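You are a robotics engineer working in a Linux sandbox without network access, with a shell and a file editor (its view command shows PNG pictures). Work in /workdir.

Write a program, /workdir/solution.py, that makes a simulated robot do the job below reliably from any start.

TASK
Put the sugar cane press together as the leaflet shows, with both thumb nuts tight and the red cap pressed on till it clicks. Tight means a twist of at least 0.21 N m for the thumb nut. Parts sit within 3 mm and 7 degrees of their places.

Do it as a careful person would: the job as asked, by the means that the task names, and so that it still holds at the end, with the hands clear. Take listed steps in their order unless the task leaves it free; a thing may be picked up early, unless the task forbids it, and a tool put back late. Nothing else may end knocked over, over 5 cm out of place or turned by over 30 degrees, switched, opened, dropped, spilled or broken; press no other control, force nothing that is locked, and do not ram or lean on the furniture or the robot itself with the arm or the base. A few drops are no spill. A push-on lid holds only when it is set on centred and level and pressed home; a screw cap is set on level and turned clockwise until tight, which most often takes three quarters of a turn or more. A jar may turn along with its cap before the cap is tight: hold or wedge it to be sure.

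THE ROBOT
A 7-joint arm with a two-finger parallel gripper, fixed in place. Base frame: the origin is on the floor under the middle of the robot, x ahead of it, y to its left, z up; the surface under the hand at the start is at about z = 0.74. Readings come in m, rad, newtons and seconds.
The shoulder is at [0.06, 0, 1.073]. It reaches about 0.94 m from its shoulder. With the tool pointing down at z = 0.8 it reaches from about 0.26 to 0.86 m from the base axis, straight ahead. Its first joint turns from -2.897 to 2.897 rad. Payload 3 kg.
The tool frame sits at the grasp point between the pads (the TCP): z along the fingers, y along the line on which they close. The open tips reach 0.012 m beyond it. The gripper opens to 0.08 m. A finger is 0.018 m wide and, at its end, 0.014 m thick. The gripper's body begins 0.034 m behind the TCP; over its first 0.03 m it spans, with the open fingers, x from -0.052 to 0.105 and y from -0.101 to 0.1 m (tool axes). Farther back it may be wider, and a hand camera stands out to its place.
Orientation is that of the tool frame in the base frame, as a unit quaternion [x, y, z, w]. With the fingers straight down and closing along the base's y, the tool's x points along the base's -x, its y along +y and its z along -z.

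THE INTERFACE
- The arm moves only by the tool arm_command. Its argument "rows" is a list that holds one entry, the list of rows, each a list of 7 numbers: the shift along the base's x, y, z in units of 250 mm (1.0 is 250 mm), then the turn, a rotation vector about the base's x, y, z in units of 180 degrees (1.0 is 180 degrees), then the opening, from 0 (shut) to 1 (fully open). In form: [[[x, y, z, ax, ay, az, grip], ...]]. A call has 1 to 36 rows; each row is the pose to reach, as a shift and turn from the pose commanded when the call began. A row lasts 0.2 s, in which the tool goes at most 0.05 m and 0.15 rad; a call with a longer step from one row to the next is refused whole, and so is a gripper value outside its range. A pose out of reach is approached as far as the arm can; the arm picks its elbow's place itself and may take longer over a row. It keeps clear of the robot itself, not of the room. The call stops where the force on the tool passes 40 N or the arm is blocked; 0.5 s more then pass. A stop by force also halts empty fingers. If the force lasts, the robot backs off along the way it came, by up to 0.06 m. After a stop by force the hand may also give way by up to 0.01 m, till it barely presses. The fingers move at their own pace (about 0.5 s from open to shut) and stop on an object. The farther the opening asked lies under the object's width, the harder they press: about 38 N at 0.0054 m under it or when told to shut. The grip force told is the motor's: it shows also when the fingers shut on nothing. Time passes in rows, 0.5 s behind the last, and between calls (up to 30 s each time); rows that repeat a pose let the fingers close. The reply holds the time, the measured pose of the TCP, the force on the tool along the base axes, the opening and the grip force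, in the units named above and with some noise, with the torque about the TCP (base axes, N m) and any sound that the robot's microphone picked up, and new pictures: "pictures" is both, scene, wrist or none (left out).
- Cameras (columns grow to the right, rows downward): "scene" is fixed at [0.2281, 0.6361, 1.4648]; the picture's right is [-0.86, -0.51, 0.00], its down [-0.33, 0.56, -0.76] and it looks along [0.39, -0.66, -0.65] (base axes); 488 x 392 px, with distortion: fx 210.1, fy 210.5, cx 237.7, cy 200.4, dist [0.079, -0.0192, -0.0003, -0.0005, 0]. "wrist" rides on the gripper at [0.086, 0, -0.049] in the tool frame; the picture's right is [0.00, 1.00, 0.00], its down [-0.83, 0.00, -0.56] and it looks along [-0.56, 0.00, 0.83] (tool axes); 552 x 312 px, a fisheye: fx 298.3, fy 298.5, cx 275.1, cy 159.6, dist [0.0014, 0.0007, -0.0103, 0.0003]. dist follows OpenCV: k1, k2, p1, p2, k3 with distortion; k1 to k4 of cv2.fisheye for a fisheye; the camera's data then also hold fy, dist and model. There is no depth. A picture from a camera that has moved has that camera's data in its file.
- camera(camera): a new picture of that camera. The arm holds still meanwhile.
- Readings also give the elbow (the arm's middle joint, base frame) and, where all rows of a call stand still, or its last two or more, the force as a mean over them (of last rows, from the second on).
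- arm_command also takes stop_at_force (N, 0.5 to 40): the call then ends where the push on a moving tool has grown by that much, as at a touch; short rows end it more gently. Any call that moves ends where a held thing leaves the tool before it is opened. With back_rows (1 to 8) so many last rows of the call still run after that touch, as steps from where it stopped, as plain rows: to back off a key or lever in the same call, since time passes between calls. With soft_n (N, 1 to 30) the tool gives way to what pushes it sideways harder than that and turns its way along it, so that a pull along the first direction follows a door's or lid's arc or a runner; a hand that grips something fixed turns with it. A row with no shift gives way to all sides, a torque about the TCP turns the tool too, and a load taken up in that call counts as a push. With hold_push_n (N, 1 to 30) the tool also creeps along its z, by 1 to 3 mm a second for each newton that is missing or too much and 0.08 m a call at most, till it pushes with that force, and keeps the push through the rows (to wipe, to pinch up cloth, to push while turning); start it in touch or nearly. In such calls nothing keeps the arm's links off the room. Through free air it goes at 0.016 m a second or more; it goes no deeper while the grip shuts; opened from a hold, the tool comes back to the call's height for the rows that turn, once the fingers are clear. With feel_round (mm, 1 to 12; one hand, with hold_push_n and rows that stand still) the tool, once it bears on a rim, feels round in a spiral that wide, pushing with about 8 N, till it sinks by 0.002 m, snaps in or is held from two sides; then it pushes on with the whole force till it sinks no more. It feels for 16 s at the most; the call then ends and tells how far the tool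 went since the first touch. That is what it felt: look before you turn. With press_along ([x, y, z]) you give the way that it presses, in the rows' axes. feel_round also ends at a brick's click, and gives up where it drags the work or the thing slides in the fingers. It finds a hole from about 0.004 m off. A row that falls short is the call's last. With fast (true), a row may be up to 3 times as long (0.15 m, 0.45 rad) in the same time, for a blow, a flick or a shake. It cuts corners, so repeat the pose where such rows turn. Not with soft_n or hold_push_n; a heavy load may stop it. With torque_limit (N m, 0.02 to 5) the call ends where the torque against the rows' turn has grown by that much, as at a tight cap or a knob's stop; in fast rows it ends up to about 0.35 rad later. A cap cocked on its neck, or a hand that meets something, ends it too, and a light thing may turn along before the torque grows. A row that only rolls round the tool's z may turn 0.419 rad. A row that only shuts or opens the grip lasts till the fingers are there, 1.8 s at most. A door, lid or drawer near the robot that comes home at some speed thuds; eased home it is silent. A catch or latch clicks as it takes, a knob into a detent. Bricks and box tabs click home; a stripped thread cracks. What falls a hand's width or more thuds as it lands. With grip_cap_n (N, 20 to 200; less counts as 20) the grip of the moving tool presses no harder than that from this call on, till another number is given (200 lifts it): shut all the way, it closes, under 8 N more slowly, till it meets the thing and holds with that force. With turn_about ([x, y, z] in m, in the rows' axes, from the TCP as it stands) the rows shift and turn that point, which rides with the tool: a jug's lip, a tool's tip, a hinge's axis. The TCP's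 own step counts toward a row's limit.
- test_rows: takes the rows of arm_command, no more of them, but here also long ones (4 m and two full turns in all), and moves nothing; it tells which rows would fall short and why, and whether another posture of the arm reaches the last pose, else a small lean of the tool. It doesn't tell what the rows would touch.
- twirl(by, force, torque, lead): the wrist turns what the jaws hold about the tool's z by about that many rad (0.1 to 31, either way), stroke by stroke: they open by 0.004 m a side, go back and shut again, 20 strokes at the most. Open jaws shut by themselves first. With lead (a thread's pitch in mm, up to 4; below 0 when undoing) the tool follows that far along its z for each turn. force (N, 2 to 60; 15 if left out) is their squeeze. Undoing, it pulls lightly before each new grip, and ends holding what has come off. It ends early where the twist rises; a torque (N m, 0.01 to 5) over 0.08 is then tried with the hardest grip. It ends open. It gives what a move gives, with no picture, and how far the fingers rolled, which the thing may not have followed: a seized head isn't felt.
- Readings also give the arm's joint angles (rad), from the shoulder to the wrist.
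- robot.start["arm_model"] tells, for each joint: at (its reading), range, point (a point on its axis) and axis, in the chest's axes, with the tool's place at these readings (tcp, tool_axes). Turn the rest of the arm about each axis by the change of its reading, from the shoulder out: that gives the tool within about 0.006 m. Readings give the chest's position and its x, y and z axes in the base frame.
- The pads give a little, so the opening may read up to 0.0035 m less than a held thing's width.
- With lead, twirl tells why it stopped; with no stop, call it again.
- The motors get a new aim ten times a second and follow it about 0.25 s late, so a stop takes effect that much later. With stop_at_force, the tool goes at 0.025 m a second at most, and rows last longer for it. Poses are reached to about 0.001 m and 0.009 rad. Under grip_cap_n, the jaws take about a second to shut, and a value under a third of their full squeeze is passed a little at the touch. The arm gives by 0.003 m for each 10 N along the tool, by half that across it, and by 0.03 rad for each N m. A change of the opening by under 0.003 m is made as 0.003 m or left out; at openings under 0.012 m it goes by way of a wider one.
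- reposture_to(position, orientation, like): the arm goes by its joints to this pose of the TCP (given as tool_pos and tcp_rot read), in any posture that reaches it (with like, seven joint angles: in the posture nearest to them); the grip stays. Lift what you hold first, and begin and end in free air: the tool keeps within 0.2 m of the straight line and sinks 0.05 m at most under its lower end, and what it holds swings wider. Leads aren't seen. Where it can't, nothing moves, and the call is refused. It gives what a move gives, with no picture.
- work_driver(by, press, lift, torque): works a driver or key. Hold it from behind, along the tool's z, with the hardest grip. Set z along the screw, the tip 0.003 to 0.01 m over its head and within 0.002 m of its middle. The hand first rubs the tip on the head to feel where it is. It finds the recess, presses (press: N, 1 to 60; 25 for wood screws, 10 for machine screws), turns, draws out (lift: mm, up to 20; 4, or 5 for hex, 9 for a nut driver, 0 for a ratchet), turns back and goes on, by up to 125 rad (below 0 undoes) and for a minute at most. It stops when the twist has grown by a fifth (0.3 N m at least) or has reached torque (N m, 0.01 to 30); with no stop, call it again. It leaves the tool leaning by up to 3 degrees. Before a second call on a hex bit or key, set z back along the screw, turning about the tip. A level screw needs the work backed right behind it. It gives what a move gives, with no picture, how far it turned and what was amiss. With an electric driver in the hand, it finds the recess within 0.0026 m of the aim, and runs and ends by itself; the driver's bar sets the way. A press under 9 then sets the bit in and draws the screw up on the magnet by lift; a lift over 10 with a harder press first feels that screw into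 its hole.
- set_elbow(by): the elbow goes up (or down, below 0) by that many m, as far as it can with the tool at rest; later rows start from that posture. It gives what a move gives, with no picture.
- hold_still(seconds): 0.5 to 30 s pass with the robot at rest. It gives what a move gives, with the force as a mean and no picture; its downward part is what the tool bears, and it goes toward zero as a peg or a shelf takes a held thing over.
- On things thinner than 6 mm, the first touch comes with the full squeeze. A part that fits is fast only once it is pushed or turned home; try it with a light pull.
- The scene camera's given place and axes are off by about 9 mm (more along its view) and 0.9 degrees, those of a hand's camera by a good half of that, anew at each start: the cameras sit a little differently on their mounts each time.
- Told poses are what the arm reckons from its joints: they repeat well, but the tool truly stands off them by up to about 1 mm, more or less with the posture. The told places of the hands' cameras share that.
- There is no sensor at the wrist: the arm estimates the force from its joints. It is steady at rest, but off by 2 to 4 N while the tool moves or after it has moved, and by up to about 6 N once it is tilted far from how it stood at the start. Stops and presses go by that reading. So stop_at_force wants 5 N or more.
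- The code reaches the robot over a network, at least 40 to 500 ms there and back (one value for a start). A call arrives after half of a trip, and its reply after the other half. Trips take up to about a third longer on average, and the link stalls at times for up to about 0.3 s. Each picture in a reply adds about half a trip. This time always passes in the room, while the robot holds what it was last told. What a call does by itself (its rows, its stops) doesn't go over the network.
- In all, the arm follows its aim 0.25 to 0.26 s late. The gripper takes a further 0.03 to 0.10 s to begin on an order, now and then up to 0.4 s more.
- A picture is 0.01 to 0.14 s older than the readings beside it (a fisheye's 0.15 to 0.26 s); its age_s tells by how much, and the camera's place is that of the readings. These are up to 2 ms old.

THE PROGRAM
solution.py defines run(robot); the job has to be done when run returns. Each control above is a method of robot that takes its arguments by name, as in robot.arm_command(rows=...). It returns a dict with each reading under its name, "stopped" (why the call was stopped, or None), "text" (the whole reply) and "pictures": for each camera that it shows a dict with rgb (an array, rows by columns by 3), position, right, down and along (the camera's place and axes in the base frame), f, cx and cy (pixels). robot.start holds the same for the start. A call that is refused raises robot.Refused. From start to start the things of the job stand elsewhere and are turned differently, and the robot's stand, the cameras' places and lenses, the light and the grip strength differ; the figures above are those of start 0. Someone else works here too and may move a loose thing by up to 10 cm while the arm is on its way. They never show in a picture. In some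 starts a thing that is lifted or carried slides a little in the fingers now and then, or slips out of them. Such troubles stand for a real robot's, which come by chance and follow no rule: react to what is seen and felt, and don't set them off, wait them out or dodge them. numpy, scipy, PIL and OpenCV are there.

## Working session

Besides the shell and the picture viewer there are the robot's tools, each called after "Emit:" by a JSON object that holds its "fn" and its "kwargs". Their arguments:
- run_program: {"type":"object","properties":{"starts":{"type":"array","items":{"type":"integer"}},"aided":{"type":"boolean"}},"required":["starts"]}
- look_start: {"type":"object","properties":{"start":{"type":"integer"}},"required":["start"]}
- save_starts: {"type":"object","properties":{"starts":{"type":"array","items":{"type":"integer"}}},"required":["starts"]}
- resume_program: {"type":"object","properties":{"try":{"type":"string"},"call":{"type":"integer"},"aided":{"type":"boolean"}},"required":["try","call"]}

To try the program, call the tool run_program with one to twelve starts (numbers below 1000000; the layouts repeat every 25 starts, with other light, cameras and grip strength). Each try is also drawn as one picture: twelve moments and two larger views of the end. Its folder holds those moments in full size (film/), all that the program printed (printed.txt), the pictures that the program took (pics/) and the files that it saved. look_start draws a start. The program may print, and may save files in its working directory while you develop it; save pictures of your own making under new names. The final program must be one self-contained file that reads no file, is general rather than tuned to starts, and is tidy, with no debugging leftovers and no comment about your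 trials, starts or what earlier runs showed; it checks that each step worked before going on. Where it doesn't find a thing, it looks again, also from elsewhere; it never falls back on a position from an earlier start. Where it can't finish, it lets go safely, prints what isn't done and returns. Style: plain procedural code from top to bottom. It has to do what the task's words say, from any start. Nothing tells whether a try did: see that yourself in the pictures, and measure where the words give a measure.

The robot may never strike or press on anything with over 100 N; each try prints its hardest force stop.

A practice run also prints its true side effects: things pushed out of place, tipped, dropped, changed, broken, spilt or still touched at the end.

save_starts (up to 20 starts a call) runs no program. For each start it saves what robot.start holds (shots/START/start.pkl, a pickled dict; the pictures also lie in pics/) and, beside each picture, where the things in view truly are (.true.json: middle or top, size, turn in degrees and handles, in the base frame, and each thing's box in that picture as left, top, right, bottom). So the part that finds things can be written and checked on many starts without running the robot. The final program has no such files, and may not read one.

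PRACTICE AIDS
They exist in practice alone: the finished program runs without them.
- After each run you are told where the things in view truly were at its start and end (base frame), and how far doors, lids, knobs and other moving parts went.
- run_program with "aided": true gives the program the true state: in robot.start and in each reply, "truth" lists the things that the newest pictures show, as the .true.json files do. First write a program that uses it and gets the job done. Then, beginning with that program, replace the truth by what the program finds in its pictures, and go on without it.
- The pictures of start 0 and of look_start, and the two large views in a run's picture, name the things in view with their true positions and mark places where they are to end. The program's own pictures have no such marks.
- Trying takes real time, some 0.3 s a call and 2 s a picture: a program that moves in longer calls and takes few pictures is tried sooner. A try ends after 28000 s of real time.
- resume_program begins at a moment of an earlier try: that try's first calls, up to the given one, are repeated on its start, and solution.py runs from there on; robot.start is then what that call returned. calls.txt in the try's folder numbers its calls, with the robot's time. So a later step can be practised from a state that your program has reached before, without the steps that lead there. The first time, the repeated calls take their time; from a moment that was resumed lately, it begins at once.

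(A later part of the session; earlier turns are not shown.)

```bash
cd /workdir && cat src/f_handle.py src/g_survey.py src/h_build.py; echo -----; cat dbg.py exp.py dev.sh build.sh
```

```text
# ---------------------------------------------------------------- choosing a grip
# In millimetres and degrees. Width: between the pads. Pads: the height of their middle on the part,
# for an upright and for a leaning hand. Turns: the hand's headings to the part. Alike: the turn
# after which the part fits its seat again. Shifts: places along the part.

ROUND = range(0, 360, 10)
SQUARE = range(0, 360, 90)
GRIPS = {
    "bush": dict(width=28, pads=(19.5, 15), turns=ROUND, alike=10),
    "short roller": dict(width=8, pads=(104, 106), turns=SQUARE, alike=90),
    "drive roller": dict(width=8, pads=(111, 122), turns=SQUARE, alike=90),
    "sleeve": dict(width=22, pads=(69.5, 62), turns=ROUND, alike=10),
    "plate": dict(width=40, pads=(10.3, 14), turns=(0, 180), alike=180, shifts=(0, -15, 15, -40, 40)),
    "nut": dict(width=30, pads=(10.8, 14), turns=ROUND, alike=10),
    "gear": dict(width=24, pads=(22, 25), turns=ROUND, alike=90),
    "crank": dict(width=24, pads=(10.3, 14), turns=(0, -12, 12, -24, 24), alike=360),
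    "cap": dict(width=22, pads=(10.3, 14), turns=ROUND, alike=10),
}
LEANS = (0, 15, -15, 25, -25, 35, -35, 45, -45, 52, -52)
PAD = 3.4 * MM
MARGIN = 7 * MM


def strain(tool, opening, others, own):
    """How awkward a pose is, by what is near the hand and by the arm's limits; infinite where it won't do."""
    reach, roll = spare_reach(tool), spare_roll(tool)
    if min(reach, roll) < 0:
        return np.inf
    gaps = np.r_[box_gaps(finger_boxes(opening), tool, others), body_gaps(tool, np.vstack([others, own]))]
    if gaps.min() < 0.9 * MM:
        return np.inf
    return (np.log1p(np.exp(-gaps / (5 * MM)).sum()) + 2 * np.exp(-gaps.min() / (2 * MM))
            + 3 * np.exp(-reach / 0.012) + np.exp(-roll / 0.2) + (abs(roll_of(tool)) / np.pi) ** 4)


def plan_grip(thing, seat, leans, alike):
    """The best way to take the part to the seat: the tool in the part's frame and the seat as turned, or None."""
    grip, skin, others = GRIPS[thing["kind"]], skin_of(SHAPES[thing["kind"]]), obstacles(thing)
    width, known = grip["width"] * MM, {}

    def rate(part, hand, opening):
        key = (np.round(part @ hand, 4) + 0.0).tobytes()
        if key not in known:
            known[key] = strain(part @ hand, opening, others, carry(part, skin))
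        return known[key]

    best = (np.inf, None)
    for lean, shift, turn in product(leans, grip.get("shifts", (0,)), grip["turns"]):
        hand = hand_at((shift * MM, 0, grip["pads"][lean != 0] * MM), turn * DEG, lean * DEG) @ pose_of(z=-PAD)
        tool = thing["pose"] @ hand
        if tool[2, 2] > -0.55 or abs(tool[2, 1]) > 0.1:
            continue
        tool = shifted(tool, UP * max(0, 1.3 * MM - lowest(finger_boxes(width), tool)))
        hand = inverse(thing["pose"]) @ tool
        take = rate(thing["pose"], hand, width + 2 * MARGIN) + abs(shift) / 8 + abs(lean) / 25 + 3 * (1 + tool[2, 2])
        for spin in range(0, 360, alike) if take < best[0] else ():
            place = seat @ pose_of(yaw=spin * DEG)
            total = take + rate(place, hand, width + MARGIN)
            if total < best[0]:
                best = (total, (hand, place))
    return best[1]


def free_spot(thing):
    """A place on the bench with room round it, in easy reach and near the thing."""
    points = obstacles(thing)[:, :2]
    middle = azimuth(state["base"]["pose"][:2, 3])
    spots = [pose_of(radius * np.cos(angle), radius * np.sin(angle), TABLE)
             for radius in np.arange(0.54, 0.79, 0.02) for angle in middle + np.arange(-40, 41, 2) * DEG]
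    wanted = 0.07 + np.abs(boxes_of(SHAPES[thing["kind"]])[:, [0, 3]]).max()

    def merit(spot):
        room = min(wanted, np.linalg.norm(points - spot[:2, 3], axis=1).min(), bench_round(spot[:2, 3]))
        return room - 0.1 * gap(spot, thing["pose"])

    return max(spots, key=merit)


# ---------------------------------------------------------------- picking up

def neighbours(thing):
    return [(SHAPES[other["kind"]], other["pose"]) for other in state["things"]
            if other is not thing and other["kind"] != "leaflet" and gap(other["pose"], thing["pose"]) < 0.3]


def middle_of(thing):
    boxes = boxes_of(SHAPES[thing["kind"]])
    return carry(thing["pose"], (boxes[:, :3].min(0) + boxes[:, 3:].max(0)) / 2)


def look_at(point, heading, distance, lean=0.0):
    """A picture with the point in its middle, or from as near to that as the arm can go."""
    tool = hand_at((0, 0, 0), heading, lean)
    tool = shifted(tool, point - carry(tool @ state["camera"], (0, 0, distance)))
    travel(in_the_clear(tool))
    return look()


def pick(thing, hand):
    """Looks at the part twice on the way down, grips it and lifts it."""
    form, width = SHAPES[thing["kind"]], GRIPS[thing["kind"]]["width"] * MM
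    state["grip"] = OPEN
    goal = thing["pose"] @ hand
    over = carry(thing["pose"], skin_of(form))[:, 2].max() - TABLE - lowest(finger_boxes(width), goal)
    if thing["kind"] == "crank":
        over = 0.02
    travel(in_the_clear(shifted(goal, UP * (over + 0.025))))
    thing["views"].append(look())
    refine(thing, thing["views"])
    goal = thing["pose"] @ hand
    state["grip"] = width + 2 * MARGIN
    settle(shifted(goal, UP * (over + 0.006)))
    move(goal, step=0.01, stop_at_force=8)
    settle(goal)
    set_grip(0)
    view = look()
    log("gripped", thing, [view])
    if abs(state["width"] + 0.7 * MM - width) > 2 * MM:
        raise Trouble(f"the {thing['kind']} is not between the pads")
    in_hand = inverse(state["tool"]) @ thing["pose"]
    pivot = hand @ pose_of(z=PAD)
    thing["pivot"] = pose_of(*pivot[:3, 3], heading_of(pivot))
    in_hand[1, 3] -= (in_hand @ thing["pivot"])[1, 3]
    if len(GRIPS[thing["kind"]]["turns"]) <= 4:
        in_hand = in_hand @ pose_of(yaw=heading_of(inverse(in_hand)) - heading_of(hand))
    spin = 0.05 * (thing["kind"] in ("gear", "crank"))
    pose, _ = fit(form, view["tool"] @ in_hand, [view], (0, MM, 0, 0, 0, spin), pivot=thing["pivot"])
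    thing["in hand"] = inverse(view["tool"]) @ pose
    thing["seen"], _ = fit_in_hand(thing, view, thing["in hand"])
    state["held"] = thing
    move(within_reach(shifted(state["tool"], UP * 0.02)), step=0.01)


def fit_in_hand(thing, view, in_hand):
    spin = 0.02 * (thing["kind"] in ("gear", "crank"))
    pose, agree = fit(SHAPES[thing["kind"]], view["tool"] @ in_hand, [view],
                      (0.5 * MM, 0.2 * MM, 2 * MM, 0, 0.02, spin), (5, 3, 2, 1.5), pivot=thing["pivot"])
    return inverse(view["tool"]) @ pose, agree


def measure_held(view):
    """Follows a slide of the part in the fingers since it was gripped."""
    thing = state["held"]
    if state["width"] < GRIPS[thing["kind"]]["width"] * MM - 3.5 * MM:
        raise Trouble(f"the {thing['kind']} has left the fingers")
    seen, agree = fit_in_hand(thing, view, thing["seen"])
    points = SHAPES[thing["kind"]]["edges"][:, :3]
    before, after = [project(view, carry(view["tool"] @ pose, points)) for pose in (thing["seen"], seen)]
    slide = np.linalg.norm(after - before, axis=1)[within(view, before)].mean()
    log("held", thing, [view], pose=view["tool"] @ seen, agree=agree, slide=slide)
    if slide > 1.5:
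        thing["in hand"] = seen @ inverse(thing["seen"]) @ thing["in hand"]
        thing["seen"] = seen
    thing["pose"] = view["tool"] @ thing["in hand"]


def let_go(thing, pose):
    set_grip(state["width"] + MARGIN + 2 * MM)
    state["held"], thing["pose"] = None, pose
    clear = carry(pose, skin_of(SHAPES[thing["kind"]]))[:, 2].max() - state["tool"][2, 3] + 0.03
    move(within_reach(shifted(state["tool"], UP * max(clear, 0.05))), step=0.015)


def put_down(thing, place):
    travel(within_reach(shifted(place @ inverse(thing["in hand"]), UP * 0.03)), over=0.03)
    measure_held(look())
    goal = place @ inverse(thing["in hand"])
    settle(shifted(goal, UP * 0.012))
    glide([shifted(goal, -UP * 4 * MM)], step=0.004, stop_at_force=5)
    let_go(thing, place)


def fetch(thing, seat):
    """Gets the part into the hand, held so that it can go into its seat; returns the seat as turned."""
    alike = GRIPS[thing["kind"]]["alike"]
    leans = LEANS if "roller" in thing["kind"] else (0,)
    for _ in range(3):
        inspect(thing, plan_grip(thing, state["base"]["pose"] @ seat, leans, alike))
        plan = plan_grip(thing, state["base"]["pose"] @ seat, leans, alike)
        if plan:
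            pick(thing, plan[0])
            return inverse(state["base"]["pose"]) @ plan[1]
        plan = plan_grip(thing, free_spot(thing), LEANS, 10)
        if not plan:
            break
        pick(thing, plan[0])
        put_down(thing, plan[1])
    raise Trouble(f"there is no way to take the {thing['kind']}")


def inspect(thing, plan):
    """A first close look at a part, with the hand turned as it is likely to take it."""
    point = middle_of(thing)
    heading = heading_of(thing["pose"] @ plan[0]) if plan else azimuth(point)
    far = np.hypot(*point[:2]) > 0.83
    state["grip"] = OPEN
    thing["views"] = [look_at(point, azimuth(point) if far else heading, 0.19 + 0.8 * (point[2] - TABLE))]
    refine(thing, thing["views"])


def refine(thing, views):
    upright = thing["pose"][2, 2] > 0.9
    spin = 0.2 * (GRIPS[thing["kind"]]["alike"] > 10 or not upright)
    pivot = inverse(thing["pose"]) @ pose_of(*middle_of(thing))
    thing["pose"], agree = fit(SHAPES[thing["kind"]], thing["pose"], views, (10 * MM, 10 * MM, 0.05 * MM, 0, 0, spin),
                               (6, 4, 2.5, 1.5, 1.5), neighbours(thing), pivot)
    log("located", thing, views[-1:], agree=agree)
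    if agree < 0.4:
        raise Trouble(f"the {thing['kind']} is not where it was")

# ---------------------------------------------------------------- the survey

def look_from(angle, radius, z, lean):
    goal = hand_at((radius * np.cos(angle), radius * np.sin(angle), z), angle, lean * DEG)
    move(*sweep(state["tool"], goal))
    return look()


def look_round(base):
    """Four close pictures of the base, each with the hand turned another way."""
    views = []
    for turn, z, back, side in ((180, 0.2, 0, 0), (90, 0.25, 0.03, 0.08), (0, 0.19, 0.02, -0.04), (-90, 0.21, 0.04, 0.05)):
        heading = azimuth(base[:2, 3]) + turn * DEG
        point = carry(pose_of(*base[:2, 3], TABLE, heading), (-back, side, z))
        move(*sweep(state["tool"], hand_at(point, heading)))
        views.append(look())
    return views


def find_base():
    state["mount"] = np.zeros(6)
    for lean in (-26, -12):
        for angle in (0, -35, 35, 70, -70):
            score, base, _ = spot_base(look_from(angle * DEG, 0.5, 1.1, lean))
            if score > 0.6:
                return base
    raise Trouble("the base is not in sight")


def look_over(base):
    middle = azimuth(base[:2, 3])
    return [look_from(middle + (11.5 * k - 48) * DEG, *((0.5, 1.08, -26) if k % 2 else (0.62, 1.15, -2)))
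            for k in range(9)]

# ---------------------------------------------------------------- the steps of the leaflet
# Each: the part, its seat in the base's frame (x, z, turn), and the height where it first meets the press.

STEPS = [
    ("bush", -SOCKET_X, 17, 0, RIM), ("bush", SOCKET_X, 17, 0, RIM),
    ("short roller", -SOCKET_X, 22, 0, 38), ("drive roller", SOCKET_X, 22, 15, 38),
    ("sleeve", -STUD_X, 30, 0, 134), ("sleeve", STUD_X, 30, 0, 134),
    ("plate", 0, 102, 0, 164),
    ("nut", -STUD_X, 121, 0, 134), ("nut", STUD_X, 121, 0, 134),
    ("gear", -SOCKET_X, 114, 0, 138), ("gear", SOCKET_X, 114, 15, 164),
    ("crank", SOCKET_X, 138, -75, 164),
    ("cap", SOCKET_X, 154, 0, 164),
]


def measure_base(views):
    base = state["base"]
    pose, agree = fit(SHAPES["base"], base["pose"], views, (MM, MM, 0, 0, 0, 0.01), others=neighbours(base))
    log("base", base, views, pose=pose, agree=agree)
    if agree > 0.5:
        base["pose"] = pose
    for thing in state["things"]:
        if "seat" in thing:
            thing["pose"] = base["pose"] @ thing["seat"]


def height_of(thing):
    return (state["tool"] @ thing["in hand"])[2, 3] - TABLE


def insert(thing, seat, entry):
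    """Lowers the held part into its seat, feeling for the way in where it does not go at once."""
    def tool_at(z):
        return state["base"]["pose"] @ shifted(seat, UP * (z - seat[2, 3])) @ inverse(thing["in hand"])

    travel(tool_at(entry + 0.02))
    view = look()
    measure_held(view)
    measure_base([view])
    settle(tool_at(entry + 0.005))
    log("aimed", thing, [], pose=state["tool"] @ thing["in hand"])
    for attempt in range(4):
        glide([shifted(state["tool"], UP * (seat[2, 3] - 4 * MM - height_of(thing)))], step=0.01, stop_at_force=8)
        log("down", thing, [look()], pose=state["tool"] @ thing["in hand"])
        if height_of(thing) < seat[2, 3] + 2.5 * MM or thing["kind"] == "cap":
            return
        reply = send([state["tool"]] * 3, hold_push_n=8, feel_round=4)
        print(reply["stopped"], {k: v for k, v in reply.items() if k not in BASEKEYS})
    raise Trouble(f"the {thing['kind']} does not go in")


def screw_down(thing, seat):
    def over_nut(z, heading):
        settle(hand_at(carry(state["base"]["pose"], (seat[0, 3], 0, z)), heading))

    rolled = 0
    for turns in range(9):
        reply = note(state["robot"].twirl(by=9.0, force=30, torque=0.26, lead=1.25))
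        state["held"], state["grip"] = None, state["width"]
        rolled += reply["fingers rolled"]
        print("twirl", round(rolled, 1), reply["stopped"], round(state["tool"][2, 3] - TABLE, 4))
        if state["width"] < 0.03:
            raise Trouble("the nut has left the stud")
        if reply["stopped"] and rolled > 25:
            break
        over_nut(135.5 * MM, heading_of(state["tool"]))
    over_nut(133.5 * MM, heading_of(state["tool"]) + max(0, 0.5 - state["roll"]) / 2)
    set_grip(0)
    print([send([state["tool"] @ pose_of(yaw=0.12)])["torque"][2] for k in range(8)])
    seat[2, 3] = 114 * MM


def press_cap(thing):
    for force in (15, 25, 35):
        reply = send([shifted(state["tool"], -UP * 0.004 * k) for k in range(1, 5)], stop_at_force=force)
        extra = {k: v for k, v in reply.items() if k not in BASEKEYS}
        print("press", force, round(height_of(thing) * 1000, 1), state["force"], extra)


def do_step(kind, x, z, turn, entry):
    thing = min((thing for thing in state["things"] if thing["kind"] == kind and "seat" not in thing),
                key=lambda thing: np.hypot(*thing["pose"][:2, 3]))
    seat = fetch(thing, pose_of(x * MM, 0, z * MM, turn * DEG))
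    insert(thing, seat, entry * MM)
    if kind == "nut":
        screw_down(thing, seat)
    if kind == "cap":
        press_cap(thing)
    thing["seat"] = seat
    let_go(thing, state["base"]["pose"] @ seat)
    log("left", thing, [look()])
-----

# ================= debug
import pickle, time
def log(tag, thing, views, pose=None, **kw):
    pose = thing["pose"] if pose is None else pose
    n = state["n"] = state.get("n", 0) + 1
    f = lambda v: np.round(np.array(v, float), 3).tolist() if not isinstance(v, (str, bool, type(None))) else v
    extra = ""
    if tag == "held":
        d = inverse(views[0]["tool"]) @ pose; o = thing["seen"]
        extra = f"d {np.round((d[:3,3]-o[:3,3])*1000,1)} rot {np.round(turn_between(o,d)/DEG,1)}"
    if tag == "base":
        extra = f"d {np.round((pose[:2,3]-thing['pose'][:2,3])*1000,2)} {wrap(yaw_of(pose)-yaw_of(thing['pose']))/DEG:.2f}"
    if tag in ("aimed", "down"):
        q = inverse(state["base"]["pose"]) @ pose
        extra = f"inbase {np.round(q[:3,3]*1000,1)} F {np.round(state['force'],1)}"
    if tag == "gripped":
        extra = f"w {state['width']*1000:.1f} F {np.round(state['force'],1)}"
    np.set_printoptions(suppress=True)
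    print(n, state.get("t"), tag, thing["kind"], extra, {k: f(v) for k, v in kw.items() if k not in ("truth", "raw")})
    state.setdefault("logs", []).append(dict(n=n, tag=tag, kw=kw, t=state.get("t"), tool=state["tool"], kind=thing["kind"], pose=pose.copy(), mount=state["mount"].copy(),
        things=[(t["kind"], t["pose"].copy()) for t in state["things"]], in_hand=thing.get("in hand"), seen=thing.get("seen"), pivot=thing.get("pivot"),
        views=[{k: (v.round().astype(np.uint8) if k == "rgb" else v) for k, v in w.items() if k not in ("colours", "fingers")} | {"width": state["width"]} for w in views]))
def dump():
    pickle.dump(state.get("logs", []), open("logs.pkl", "wb"))
NAME={'cane press base':'base','brass bush':'bush','spacer sleeve':'sleeve','gear wheel':'gear','top plate':'plate','thumb nut':'nut','spindle cap':'cap','roller holder':'holder'}
BASEKEYS = ('stopped','text','t','tool_pos','tcp_rot','contact_force','torque','gripper_width','grasp_force','joint angles','elbow','chest position','chest axes','pictures','truth','mean force',"joints allow a turn about the tool's z of")
_note = note
def note(reply):
    state["t"] = reply.get("t")
    for k, v in reply.items():
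        if k not in BASEKEYS and k not in ("arm_model", "fingers rolled", "strokes") and not k.startswith("stopped"): print("  *", k, v)
    if reply.get("pictures") and not state.get("surveyed"):
      for t in reply.get("truth") or []:
        k = NAME.get(t["name"], t["name"]); k = "leaflet" if "leaflet" in k else k
        P = pose_of(*t["centre"][:2], TABLE, t["yaw"] * DEG)
        if k == "base": P = P @ pose_of(y=.014)
        if k == "crank": P = P @ pose_of(-.041)
        if not any(o["kind"] == k and gap(o["pose"], P) < .015 for o in state["truth"]):
            state["truth"].append(dict(kind=k, pose=P, raw=t))
    return _note(reply)
def begin(robot):
    state.clear()
    state.update(robot=robot, grip=OPEN, held=None, things=[], clutter=np.zeros((0, 3)), truth=[])
    state["shoulder"] = np.array(robot.start["chest position"]) + robot.start["arm_model"]["point"][0]
    state["mid roll"] = np.mean(robot.start["arm_model"]["range"][6])
    note(robot.start)
    state["camera"] = inverse(state["tool"]) @ view_from(robot.start["pictures"]["wrist"], state["tool"], OPEN)["told"]
def bench_round(p): return 1.0
def from_truth(views):
    state["surveyed"] = True
    B = state["base"]; keep = [t for t in state["things"] if "seat" in t] + [B]; clutter = [np.zeros((0, 3))]
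    for t in state["truth"]:
        raw = t["raw"]
        if t["kind"] not in SHAPES:
            s = np.array(raw["size"]) * 500; clutter.append(carry(t["pose"], skin_of(shape([(0, 0, s[0], s[1], 0, 2 * s[2])])))); continue
        if t["kind"] == "base" or any(o["kind"] == t["kind"] and gap(o["pose"], t["pose"]) < .006 for o in keep): continue
        P = t["pose"]
        if raw["tilt"] > 3 or abs(raw["foot_top_z"][0] - TABLE) > .003:
            print("ODD", raw)
            log("odd", dict(kind=t["kind"], pose=P), views, raw=str(raw))
            if "roller" not in t["kind"] or abs(raw["tilt"] - 90) > 3: raise RuntimeError("odd pose")
            f = SHAPES[t["kind"]]; opts = []
            for a in range(0, 360, 15):
                Q = pose_of(*P[:2, 3], TABLE + .022, a * DEG) @ turned((0, np.pi / 2, 0)) @ pose_of(z=-f["height"] / 2)
                opts.append(fit(f, Q, [v for v in views if within(v, project(v, P[:3, 3]), 30)], (.005, .005, 0, 0, 0, .1), (3, 2), pivot=inverse(Q) @ pose_of(*P[:3, 3])))
            P, ag = max(opts, key=lambda o: o[1]); print("lying", ag, azimuth(P[:2, 2]) / DEG)
        keep.append(dict(kind=t["kind"], pose=P))
    state["things"] = keep; state["clutter"] = np.vstack(clutter)
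def aided_survey():
    base = find_base()
    views = look_over(base) + look_round(base)
    base = calibrate(views); learn_wood(views[-4:], base)
    state["base"] = dict(kind="base", pose=base)
    from_truth(views)
    log("survey", state["base"], views, count=len(state["things"]), truth=str([t["raw"] for t in state["truth"]]))
def aided_again():
    state["held"] = None; set_grip(min(OPEN, state["width"] + .015))
    move(within_reach(shifted(state["tool"], UP * max(0.02, 1.03 - state["tool"][2, 3])))); state["grip"] = OPEN
    state["truth"] = []; state["surveyed"] = False
    views = look_over(state["base"]["pose"])
    log("survey", state["base"], views, truth=str([t["raw"] for t in state["truth"]]))
    from_truth(views)
def run(robot):
    begin(robot)
    try:
        aided_survey()
        for step in STEPS:
            for attempt in range(3):
                try:
                    do_step(*step); break
                except Trouble as trouble:
                    print("TROUBLE", state["t"], step, trouble, np.round(state["tool"][:3, 3], 3), state["width"])
                    if attempt == 2: return
                    aided_again()
        print("DONE")
    except RuntimeError as e:
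        print("END", e)
    finally:
        dump()
        print("\n" * 1500)
#!/bin/sh
cd /workdir; cat src/[a-z]_*.py dbg.py ${1:-exp.py} > solution.py; python3 -c "import solution"
#!/bin/sh
cd /workdir; cat src/[a-z]_*.py > solution.py
```

View /workdir/start0/pics/000_scene.png

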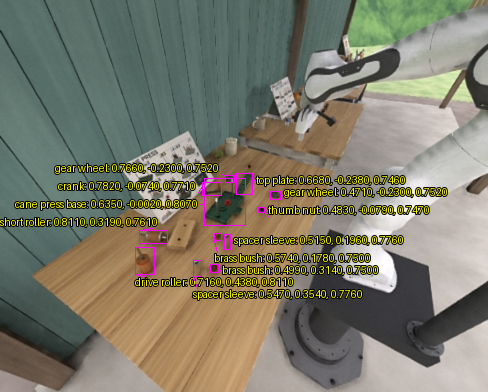

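```bash
cd /workdir && ls runs | tail -8; grep -v '^$' runs/018_start3/printed.txt | cut -c1-200 | tail -60; cat lv.py emb.py
```

```text
011_start3
012_start3
013_start3
014_start3
015_start3
016_start3
017_start3
018_start3
1 56.9 survey base  {'count': 16.0}
2 66.1 located bush  {'agree': 0.749}
3 69.3 located bush  {'agree': 0.725}
4 77.8 gripped bush w 27.0 F [ 0.6 -0.3 -0.4] {}
5 83.8 held bush d [ 0.2 -0.   0. ] rot [-0.  -0.2  0. ] {'agree': 0.602, 'slide': 0.411}
6 83.8 base base d [-0.42  0.2 ] -0.29 {'agree': 0.548}
7 85.3 aimed bush inbase [-24.   -0.3  31. ] F [ 0.1  0.2 -1.3] {}
8 88.2 down bush inbase [-24.3   0.4  16.8] F [ 0.2 -0.1  1.7] {}
9 92.4 left bush  {}
10 100.6 located bush  {'agree': 0.809}
11 103.7 located bush  {'agree': 0.788}
12 113.5 gripped bush w 27.4 F [ 0.  -0.2  0.6] {}
13 122.8 held bush d [-0.3 -0.9 -0.1] rot [ 0.   0.1 -0. ] {'agree': 0.659, 'slide': 2.635}
14 122.8 base base d [0.03 0.27] 0.16 {'agree': 0.506}
15 124.3 aimed bush inbase [24.4 -0.1 30.7] F [0. 0. 0.] {}
16 127.1 down bush inbase [23.6  0.6 16.9] F [-0.8  0.4  6.4] {}
17 131.9 left bush  {}
18 138.7 located short roller  {'agree': 0.599}
19 141.6 located short roller  {'agree': 0.674}
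20 149.0 gripped short roller w 8.0 F [-0.4  0.2 -0.2] {}
21 156.9 held short roller d [ 2.  -0.8  6. ] rot [ 0.   4.2 -0. ] {'agree': 0.587, 'slide': 6.796}
22 156.9 base base d [ 0.47 -0.29] 0.09 {'agree': 0.654}
23 161.3 aimed short roller inbase [-23.8   0.4  42.8] F [ 0.6  0.2 -1.8] {}
24 164.5 down short roller inbase [-24.7   0.4  23.4] F [-0.3  0.4 -1.3] {}
25 168.8 left short roller  {}
26 172.7 located drive roller  {'agree': 0.774}
27 175.9 located drive roller  {'agree': 0.778}
28 185.1 gripped drive roller w 8.0 F [ 0.1 -0.5  0.1] {}
29 191.9 held drive roller d [0.6 0.7 0.4] rot [0. 0. 0.] {'agree': 0.705, 'slide': 2.263}
30 191.9 base base d [-0.16 -0.  ] -0.00 {'agree': 0.576}
31 193.4 aimed drive roller inbase [23.7 -0.1 43.4] F [-0.6 -0.6 -1.1] {}
32 196.7 down drive roller inbase [23.5 -0.  25.2] F [ 1.1 -0.9  0. ] {}
  * the tool went since the first touch [-0.0009, -0.0009, -0.0008]
None {'the tool went since the first touch': [-0.0009, -0.0009, -0.0008]}
33 216.7 down drive roller inbase [24.5 -0.6 24.6] F [ 1.5 -1.1 -1.2] {}
  * the tool went since the first touch [-0.0013, -0.0003, -0.0006]
None {'the tool went since the first touch': [-0.0013, -0.0003, -0.0006]}
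34 236.7 down drive roller inbase [23.9 -1.8 24.1] F [ 2.9 -1.3  0.5] {}
35 241.0 left drive roller  {}
36 245.6 located sleeve  {'agree': 0.622}
37 248.6 located sleeve  {'agree': 0.705}
38 256.9 gripped sleeve w 21.3 F [-0.1 -0.9  0.9] {}
TROUBLE 260.0 ('sleeve', -80, 30, 0, 134) a move fell short (stopped in row 4: the held thing left the tool; the commanded pose is now the measured one) [0.472 0.39  0.942] 0.0
39 296.8 survey base  {}
ODD {'name': 'spacer sleeve', 'centre': [0.502, 0.426, 0.751], 'size': [0.022, 0.022, 0.072], 'yaw': 140.0, 'tilt': 90, 'foot_top_z': [0.736, 0.766]}
40 296.8 odd sleeve  {}
END odd pose
# usage: lv.py rundir cols scale half n1 n2 ...   (half=0: whole picture)
from off import *
def logs(run): return pickle.load(open(f'runs/{run}/logs.pkl','rb'))
def vw(w):
    w=dict(w);w['rgb']=w['rgb'].astype(np.float32);w['fingers']=[(FINGER,w['tool']@pose_of(yaw=t)@pose_of(y=w['width']/2)) for t in(0,np.pi)];return w
if __name__=='__main__':
    L=logs(sys.argv[1]);ims=[];half=int(sys.argv[4])
    for n in sys.argv[5:]:
        raw=n.endswith('r');n=n.rstrip('r');k=-1
        if '.' in n: n,k=n.split('.');k=int(k)
        l=[x for x in L if x['n']==int(n)][0];state['mount']=l['mount'];v=vw(l['views'][k]);sc=float(sys.argv[3])
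        items=[(SHAPES[l['kind']],l['pose'])] if l['kind'] in SHAPES else []
        im=draw(v,items,sc,half)
        if raw:
            im=draw(v,[],sc)
            if half:
                u=project(v,carry(l['pose'],SHAPES[l['kind']]['edges'][:,:3]));im=cv2.getRectSubPix(im,(2*half,2*half),tuple(map(float,(u.min(0)+u.max(0))/2*sc)))
        cv2.putText(im,f"{l['n']} {l['tag']}",(3,14),0,.5,(255,255,255));ims.append(im)
    mont(ims,int(sys.argv[2]),1)
# emb.py rundir [n] -> prints python that restores the state at log n
import sys,pickle
L=pickle.load(open(f'runs/{sys.argv[1]}/logs.pkl','rb'));l=L[-1] if len(sys.argv)<3 else [x for x in L if x['n']==int(sys.argv[2])][0]
print(f'''def restore(robot):
    state.clear(); state.update(robot=robot, grip=OPEN, held=None, clutter=np.zeros((0, 3)), truth=[], surveyed=True, shoulder=np.array([0.06, 0, 1.073]))
    state["mid roll"] = -0.785; note(robot.start); state["grip"] = state["width"]
    state["mount"] = np.array({l["mount"].tolist()})
    state["things"] = [dict(kind=k, pose=np.array(p)) for k, p in {[(k,p.round(6).tolist()) for k,p in l["things"]]}]
    state["base"] = b = [t for t in state["things"] if t["kind"] == "base"][0]
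    for t in state["things"]:
        if t is not b and t["pose"][2, 3] > TABLE + .01 and gap(t["pose"], b["pose"]) < .1: t["seat"] = inverse(b["pose"]) @ t["pose"]
''')
```

```bash
cd /workdir && sed -i 's/(10 \* MM, 10 \* MM, 0.05 \* MM, 0, 0, spin)/(10 * MM, 10 * MM, 0, 0, 0, spin)/' src/f_handle.py && ./dev.sh && grep -n "10 \* MM, 10" src/f_handle.py
```

```text
206:    thing["pose"], agree = fit(SHAPES[thing["kind"]], thing["pose"], views, (10 * MM, 10 * MM, 0, 0, 0, spin),
```

Emit:
{"fn": "run_program", "kwargs": {"starts": [1,2,6], "aided": true}}

```text
start 1: the program ran to its end; ended at 167 s after 96 calls; force stops 0; side effects: none; picture: runs/019_start1/film.png
truly, at the start (base frame, m): cane press base middle [0.452, 0.397, 0.807], turned -162.0 degrees; brass bush middle [0.633, 0.566, 0.75], turned 89.0 degrees; short roller middle [0.326, 0.566, 0.798], turned -54.0 degrees; spacer sleeve middle [0.24, 0.592, 0.776], turned 157.0 degrees; gear wheel middle [0.661, 0.257, 0.752], turned -169.0 degrees; brass bush middle [0.299, 0.717, 0.75], turned -2.0 degrees; drive roller middle [0.581, 0.523, 0.811], turned -8.0 degrees; spacer sleeve middle [0.489, 0.61, 0.776], turned -58.0 degrees; gear wheel middle [0.77, 0.094, 0.752], turned -152.0 degrees; top plate middle [0.606, 0.164, 0.746], turned -25.0 degrees; crank middle [0.765, 0.396, 0.771], turned 24.0 degrees; thumb nut middle [0.646, 0.437, 0.747], turned -98.0 degrees; thumb nut middle [0.765, 0.217, 0.747], turned -29.0 degrees; spindle cap middle [0.767, 0.294, 0.748], turned 110.0 degrees
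truly, at the end (base frame, m): cane press base middle [0.452, 0.397, 0.807], turned -162.0 degrees; brass bush middle [0.633, 0.566, 0.75], turned 89.0 degrees; short roller middle [0.326, 0.566, 0.798], turned -54.0 degrees; spacer sleeve middle [0.24, 0.592, 0.776], turned 157.0 degrees; gear wheel middle [0.661, 0.257, 0.752], turned -169.0 degrees; brass bush middle [0.479, 0.391, 0.767], turned 126.0 degrees; drive roller middle [0.581, 0.523, 0.811], turned -8.0 degrees; spacer sleeve middle [0.489, 0.61, 0.776], turned -58.0 degrees; gear wheel middle [0.77, 0.094, 0.752], turned -152.0 degrees; top plate middle [0.606, 0.164, 0.746], turned -25.0 degrees; crank middle [0.765, 0.396, 0.771], turned 24.0 degrees; thumb nut middle [0.646, 0.437, 0.747], turned -98.0 degrees; thumb nut middle [0.765, 0.217, 0.747], turned -29.0 degrees; spindle cap middle [0.767, 0.294, 0.748], turned 110.0 degrees; cane press leaflet middle [0.713, 0.685, 0.873], turned -45.0 degrees; roller holder middle [0.428, 0.704, 0.753], turned -45.0 degrees
1 46.6 survey base  {'count': 16.0}
2 53.4 located bush  {'agree': 0.762}
3 56.1 located bush  {'agree': 0.756}
4 64.4 gripped bush w 26.8 F [-1.2 -0.9  1. ] {}
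5 73.4 held bush d [-0.8 -1.2  0.4] rot [ 0.  -0.7  0. ] {'agree': 0.722, 'slide': 3.519}
6 73.4 base base d [-0.45  0.24] 0.05 {'agree': 0.648}
7 74.6 aimed bush inbase [-24.   -0.2  31.1] F [-0.6  0.3 -0.3] {}
8 77.2 down bush inbase [-24.1  -0.1  16.3] F [0.2 0.5 1.3] {}
9 81.0 left bush  {}
10 88.3 located bush  {'agree': 0.603}
TROUBLE 88.3 ('bush', 24, 17, 0, 26) there is no way to take the bush [0.615 0.548 0.866] 0.0798
11 122.6 survey base  {}
12 128.3 located bush  {'agree': 0.417}
TROUBLE 128.3 ('bush', 24, 17, 0, 26) there is no way to take the bush [0.614 0.549 0.865] 0.0798
13 161.3 survey base  {}
14 167.2 located bush  {'agree': 0.592}
TROUBLE 167.2 ('bush', 24, 17, 0, 26) there is no way to take the bush [0.615 0.549 0.866] 0.0798

start 2: the program ran to its end; ended at 368 s after 197 calls; force stops 0; side effects: none; picture: runs/019_start2/film.png
truly, at the start (base frame, m): cane press base middle [0.646, 0.185, 0.807], turned -97.0 degrees; brass bush middle [0.77, 0.259, 0.75], turned -174.0 degrees; short roller middle [0.441, 0.545, 0.798], turned 118.0 degrees; spacer sleeve middle [0.672, 0.394, 0.776], turned -37.0 degrees; gear wheel middle [0.714, 0.001, 0.752], turned -55.0 degrees; brass bush middle [0.569, 0.545, 0.75], turned -70.0 degrees; drive roller middle [0.483, 0.173, 0.811], turned -43.0 degrees; spacer sleeve middle [0.603, 0.348, 0.776], turned -72.0 degrees; gear wheel middle [0.584, -0.11, 0.752], turned 34.0 degrees; top plate middle [0.704, -0.243, 0.746], turned 8.0 degrees; crank middle [0.774, 0.121, 0.771], turned 88.0 degrees; thumb nut middle [0.676, -0.077, 0.747], turned -178.0 degrees; thumb nut middle [0.41, -0.106, 0.747], turned -163.0 degrees; spindle cap middle [0.506, -0.047, 0.748],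 turned -75.0 degrees
truly, at the end (base frame, m): cane press base middle [0.646, 0.185, 0.807], turned -97.0 degrees; brass bush middle [0.657, 0.159, 0.768], turned -85.0 degrees; short roller middle [0.662, 0.207, 0.82], turned 83.0 degrees; spacer sleeve middle [0.65, 0.104, 0.806], turned -36.0 degrees; gear wheel middle [0.714, 0.001, 0.752], turned -55.0 degrees; brass bush middle [0.662, 0.207, 0.767], turned -177.0 degrees; drive roller middle [0.657, 0.159, 0.833], turned 8.0 degrees; spacer sleeve middle [0.669, 0.263, 0.806], turned -106.0 degrees; gear wheel middle [0.584, -0.11, 0.752], turned 34.0 degrees; top plate middle [0.659, 0.183, 0.848], turned 83.0 degrees; crank middle [0.774, 0.121, 0.771], turned 88.0 degrees; thumb nut middle [0.41, -0.106, 0.747], turned -163.0 degrees; spindle cap middle [0.506, -0.047, 0.748], turned -75.0 degrees
 row 3: it sank and bears again, or is held from two sides; the commanded pose is now the measured one {'the tool went since the first touch': [0.0, -0.0013, 0.0], 'stopped in row 3': 'it sank and bears again, or is held from two sides; the commanded pose is now the measured one'}
59 325.1 down plate inbase [  0.7   0.3 104.9] F [-0.2 -0.8 -3.6] {}
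  * the tool went since the first touch [-0.0017, 0.0, 0.0]
stopped in row 3: it sank and bears again, or is held from two sides; the commanded pose is now the measured one {'the tool went since the first touch': [-0.0017, 0.0, 0.0], 'stopped in row 3': 'it sank and bears again, or is held from two sides; the commanded pose is now the measured one'}
TROUBLE 332.2 ('plate', 0, 102, 0, 164) the plate does not go in [0.66  0.198 0.861] 0.0398
60 367.8 survey base  {}
ODD {'name': 'top plate', 'centre': [0.659, 0.183, 0.848], 'size': [0.194, 0.04, 0.012], 'yaw': 83.0, 'tilt': 0, 'foot_top_z': [0.842, 0.854]}
61 367.8 odd plate  {}
END odd pose

start 6: the program ran to its end; ended at 849 s after 342 calls; force stops 1, the hardest at 47 N; side effects: none; picture: runs/019_start6/film.png
truly, at the start (base frame, m): cane press base middle [0.644, 0.077, 0.807], turned -86.0 degrees; brass bush middle [0.551, 0.383, 0.75], turned 76.0 degrees; short roller middle [0.772, 0.176, 0.798], turned -22.0 degrees; spacer sleeve middle [0.611, 0.535, 0.776], turned -7.0 degrees; gear wheel middle [0.802, -0.216, 0.752], turned -27.0 degrees; brass bush middle [0.461, 0.013, 0.75], turned -24.0 degrees; drive roller middle [0.486, 0.07, 0.811], turned -93.0 degrees; spacer sleeve middle [0.583, 0.306, 0.776], turned 155.0 degrees; gear wheel middle [0.466, -0.076, 0.752], turned -50.0 degrees; top plate middle [0.601, -0.197, 0.746], turned -89.0 degrees; crank middle [0.708, -0.131, 0.771], turned 81.0 degrees; thumb nut middle [0.786, -0.138, 0.747], turned -42.0 degrees; thumb nut middle [0.69, -0.332, 0.747], turned -50.0 degrees; spindle cap middle [0.438, -0.182, 0.748], turned -66.0 degrees
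truly, at the end (base frame, m): cane press base middle [0.643, 0.077, 0.807], turned -86.0 degrees; short roller middle [0.655, 0.101, 0.82], turned 4.0 degrees; spacer sleeve middle [0.663, -0.002, 0.806], turned -47.0 degrees; gear wheel middle [0.659, 0.054, 0.868], turned 20.0 degrees; drive roller middle [0.659, 0.054, 0.833], turned -70.0 degrees; spacer sleeve middle [0.652, 0.158, 0.806], turned 142.0 degrees; gear wheel middle [0.656, 0.102, 0.868], turned 3.0 degrees; top plate middle [0.657, 0.078, 0.848], turned -86.0 degrees; crank middle [0.619, 0.04, 0.91], turned -160.0 degrees; thumb nut middle [0.663, -0.002, 0.861], turned 90.0 degrees; thumb nut middle [0.652, 0.158, 0.861], turned -38.0 degrees; spindle cap middle [0.659, 0.054, 0.903], turned -36.0 degrees; cane press leaflet middle [0.943, 0.077, 0.873], turned -91.0 degrees; roller holder middle [0.75, 0.295, 0.753], turned -90.0 degrees
gripped cap w 21.5 F [-1.5  0.7  0.2] {}
105 834.1 held cap d [ 0.3  0.2 -0.6] rot [ 0.   0.2 -0. ] {'agree': 0.627, 'slide': 1.139}
106 834.1 base base d [-0.3  -0.02] -0.15 {'agree': 0.643}
107 838.0 aimed cap inbase [ 24.1   0.2 168.8] F [-0.5  0.5 -0.1] {}
108 840.6 down cap inbase [ 23.5   0.3 155.8] F [-0.2  0.2 -0.1] {}
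  * heard snap
press 15 154.4 [-0.7  0.1  1.2] {'heard': 'snap', 'stopped in row 4': "the force on the tool changed by as much as was asked; the commanded pose now lies on the row's line, as far along as the tool got"}
press 25 151.7 [-3.8 -0.3 24.5] {}
  * stops so far 1, the hardest at 47 N
press 35 151.8 [-5.  -1.   3.7] {'stops so far': '1, the hardest at 47 N', 'stopped in row 3': 'the force on the tool passed its limit at 47 N (the readings are from after the stop); the commanded pose is now the measured one'}
  * stops so far 1, the hardest at 47 N
  * stops so far 1, the hardest at 47 N
  * stops so far 1, the hardest at 47 N
109 849.1 left cap  {}
DONE
```

View /workdir/runs/019_start6/film.png

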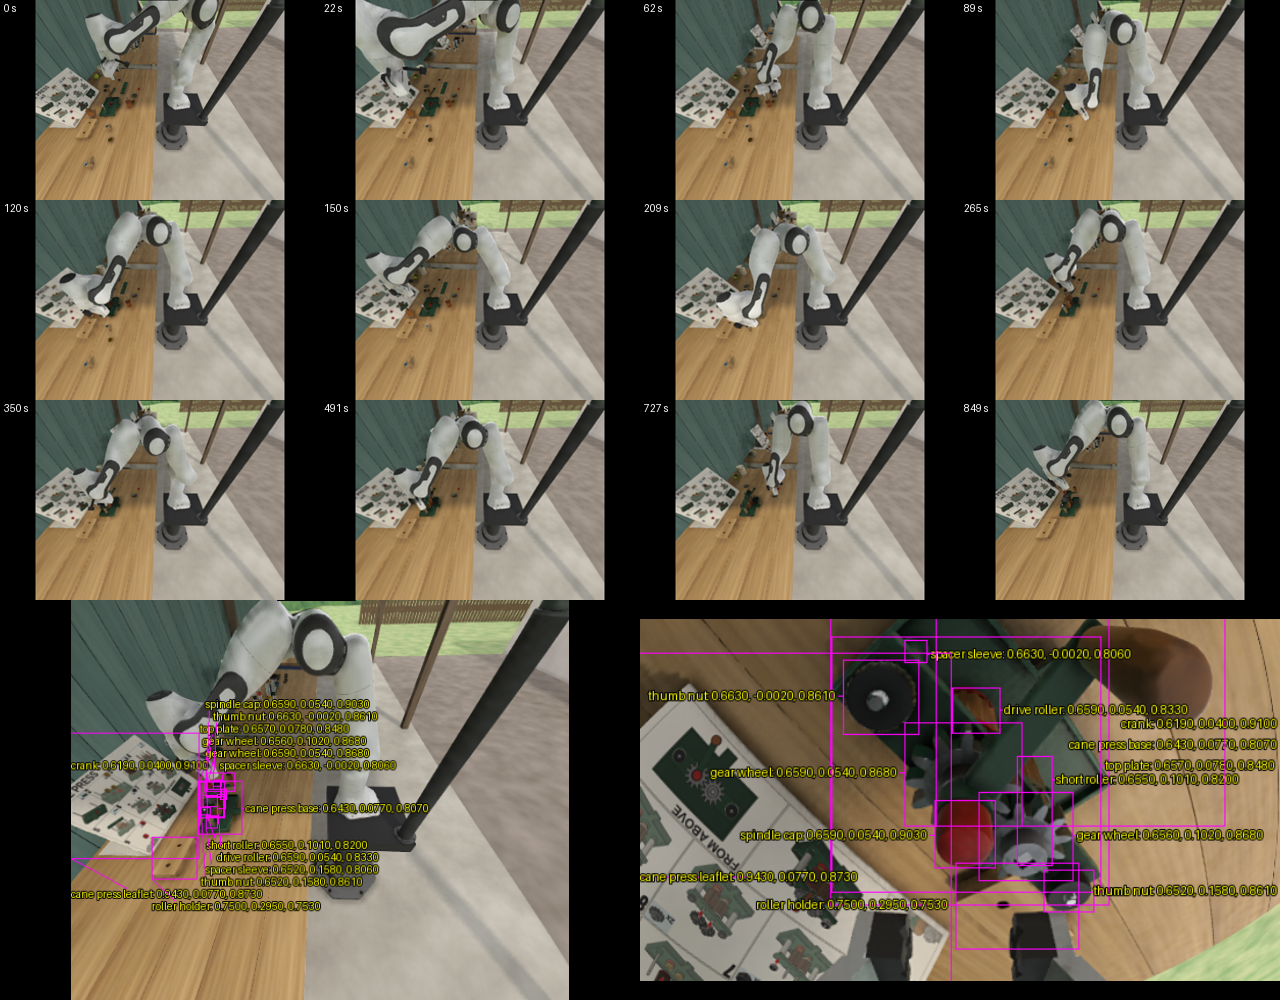

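```bash
cd /workdir && grep -v '^$' runs/019_start6/printed.txt | cut -c1-170 | grep -v located | sed -n 1,200p | cut -d' ' -f1,3- | sed 's/  */ /g'
```

```text
1 survey base {'count': 16.0}
4 gripped bush w 27.1 F [ 0.4 -0.8 -0.2] {}
5 held bush d [-0.1 0.4 0.4] rot [-0. -0.1 0. ] {'agree': 0.628, 'slide': 1.392}
8 gripped bush w 27.1 F [-0.9 -0.4 -0.3] {}
9 held bush d [-0.1 0. -0.4] rot [ 0. -0.4 -0. ] {'agree': 0.554, 'slide': 0.982}
10 base base d [-0.09 -0.05] 0.05 {'agree': 0.585}
11 aimed bush inbase [-24.3 -0.2 31.3] F [-0.3 -2. -0.8] {}
12 down bush inbase [-23.9 0.2 16.7] F [-0.9 -0.7 0. ] {}
13 left bush {}
16 gripped bush w 27.1 F [ 1.1 -0.3 1.5] {}
17 held bush d [ 0.8 -0.7 -0.4] rot [-0. -0.1 0. ] {'agree': 0.674, 'slide': 2.014}
18 base base d [-0.34 0.37] 0.13 {'agree': 0.495}
19 aimed bush inbase [24. -0.3 31.3] F [ 0.6 -1.3 -2.4] {}
20 down bush inbase [23.8 0.2 17. ] F [ 0.1 -1. 0.6] {}
21 left bush {}
24 gripped short roller w 7.9 F [-0.5 -0.2 -0.3] {}
25 held short roller d [-0.5 0.5 -0.2] rot [-0. -0.2 0. ] {'agree': 0.659, 'slide': 1.319}
26 base base d [-0.02 0.23] -0.13 {'agree': 0.474}
27 aimed short roller inbase [-23.9 0.1 42.9] F [-0.8 -0.4 -2.5] {}
28 down short roller inbase [-23.7 -0.1 22.4] F [-1.1 0. 0.1] {}
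29 left short roller {}
32 gripped drive roller w 7.9 F [-0.3 -0.5 -1. ] {}
33 held drive roller d [-0.5 0.5 0.4] rot [-0. -0.3 -0. ] {'agree': 0.636, 'slide': 1.141}
34 base base d [-0.01 -0.39] -0.42 {'agree': 0.482}
35 aimed drive roller inbase [23.2 0.4 42.5] F [-0.7 1. -2.2] {}
36 down drive roller inbase [22.9 1.2 21.8] F [-0.4 -0.4 0.5] {}
37 left drive roller {}
40 gripped sleeve w 21.1 F [-0.3 -0.9 0.4] {}
41 held sleeve d [ 0.5 -0.3 0.1] rot [ 0. -0. 0.] {'agree': 0.588, 'slide': 1.2}
42 base base d [0.12 0.13] 0.01 {'agree': 0.856}
43 aimed sleeve inbase [-80.1 -1. 139.2] F [-0.7 -0.3 -1.5] {}
44 down sleeve inbase [-81. -0. 29.9] F [ 1.3 1.9 -0.2] {}
45 left sleeve {}
48 gripped sleeve w 21.1 F [-1. -1.5 -1.2] {}
49 held sleeve d [ 0.1 -0.3 -0. ] rot [-0. 0.3 -0. ] {'agree': 0.578, 'slide': 0.929}
50 base base d [-0.76 -0.15] 0.21 {'agree': 0.581}
51 aimed sleeve inbase [ 79.7 0.4 138.8] F [-0.8 -0.4 -1. ] {}
52 down sleeve inbase [79.9 1.3 30.1] F [-1. -1.7 -1.6] {}
53 left sleeve {}
56 gripped plate w 39.9 F [-0.4 0. -0.4] {}
57 held plate d [-0. 0.3 0.4] rot [ 0. 0.6 -0. ] {'agree': 0.562, 'slide': 1.475}
58 base base d [0. 0.] 0.00 {'agree': 0.0}
59 aimed plate inbase [ 0. 0.4 169.2] F [-0.5 0.2 -3.5] {}
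60 down plate inbase [ 0.1 0.3 102.1] F [-0.9 -0.9 -3.7] {}
61 left plate {}
64 gripped nut w 29.0 F [-2. -0.8 -1.4] {}
65 held nut d [-1. 0.5 0.5] rot [ 0. -0.8 0. ] {'agree': 0.662, 'slide': 1.445}
66 base base d [-0.13 0.42] -0.24 {'agree': 0.859}
67 aimed nut inbase [-80.3 -0.2 139.2] F [-0.3 -1.1 -1. ] {}
68 down nut inbase [-79.9 1.1 121.4] F [ 3.3 0.4 -0.9] {}
twirl None 0.1353
twirl None 0.1352
twirl None 0.1348
twirl None 0.1351
twirl the twist at the wrist rose to the torque asked for 0.1355
[0.1, -0.16, 0.27, 0.09, 0.02, -0.08, 0.07]
69 left nut {}
72 gripped nut w 29.0 F [0.1 0. 1.3] {}
73 held nut d [-1.1 -0.9 0.3] rot [ 0. -0.1 -0. ] {'agree': 0.632, 'slide': 2.885}
74 base base d [ 0.15 -0.47] 0.45 {'agree': 0.59}
75 aimed nut inbase [ 80.5 -0.2 139. ] F [-1.1 0.2 -1.3] {}
76 down nut inbase [ 80.6 0.4 121.5] F [-0.9 -1.6 0. ] {}
twirl None 0.1357
twirl None 0.1337
twirl None 0.1346
twirl None 0.1351
twirl the twist at the wrist rose to the torque asked for 0.1351
[-0.17, 0.09, 0.02, -0.08, -0.01, 0.07, -0.09]
77 left nut {}
80 gripped gear w 23.4 F [-0.6 1.4 0.2] {}
81 held gear d [ 0.5 0.5 -0.5] rot [-0. -0.4 -0.2] {'agree': 0.633, 'slide': 1.663}
82 base base d [ 0.02 -0.05] -0.21 {'agree': 0.798}
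83 aimed gear inbase [-24.2 0. 142.6] F [-1.3 -0.6 -2. ] {}
84 down gear inbase [-23.8 0.3 116.2] F [-1.9 1.5 -0.6] {}
85 left gear {}
88 gripped gear w 23.4 F [-1.7 -0.7 -1.2] {}
89 held gear d [-0.5 0.1 0.2] rot [-0. -0.1 -0.1] {'agree': 0.669, 'slide': 0.452}
90 base base d [ 0.12 -2.77] -0.14 {'agree': 0.733}
91 aimed gear inbase [ 23.9 -0.6 169.1] F [-0.8 0.8 -1.8] {}
92 down gear inbase [ 23. 0. 116.3] F [ 0.7 3.6 -0.1] {}
93 left gear {}
96 gripped crank w 23.4 F [-1.7 -2. -0.7] {}
97 held crank d [-2.7 0.5 1. ] rot [ 0. -0.2 1. ] {'agree': 0.714, 'slide': 1.901}
98 base base d [-0.69 2.77] 0.19 {'agree': 0.534}
99 aimed crank inbase [ 24. -0.4 169.6] F [-2.2 1. -0.6] {}
100 down crank inbase [ 23.5 -0. 139.1] F [-1. 0. -0.9] {}
101 left crank {}
104 gripped cap w 21.5 F [-1.5 0.7 0.2] {}
105 held cap d [ 0.3 0.2 -0.6] rot [ 0. 0.2 -0. ] {'agree': 0.627, 'slide': 1.139}
106 base base d [-0.3 -0.02] -0.15 {'agree': 0.643}
107 aimed cap inbase [ 24.1 0.2 168.8] F [-0.5 0.5 -0.1] {}
108 down cap inbase [ 23.5 0.3 155.8] F [-0.2 0.2 -0.1] {}
 * heard snap
press 154.4 [-0.7 0.1 1.2] {'heard': 'snap', 'stopped in row 4': "the force on the tool changed by as much as was asked; the commanded pose now lies on the row's lin
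press 151.7 [-3.8 -0.3 24.5] {}
 * stops so far 1, the hardest at 47 N
press 151.8 [-5. -1. 3.7] {'stops so far': '1, the hardest at 47 N', 'stopped in row 3': 'the force on the tool passed its limit at 47 N (the readings are from afte
 * stops so far 1, the hardest at 47 N
 * stops so far 1, the hardest at 47 N
 * stops so far 1, the hardest at 47 N
109 left cap {}
DONE
```

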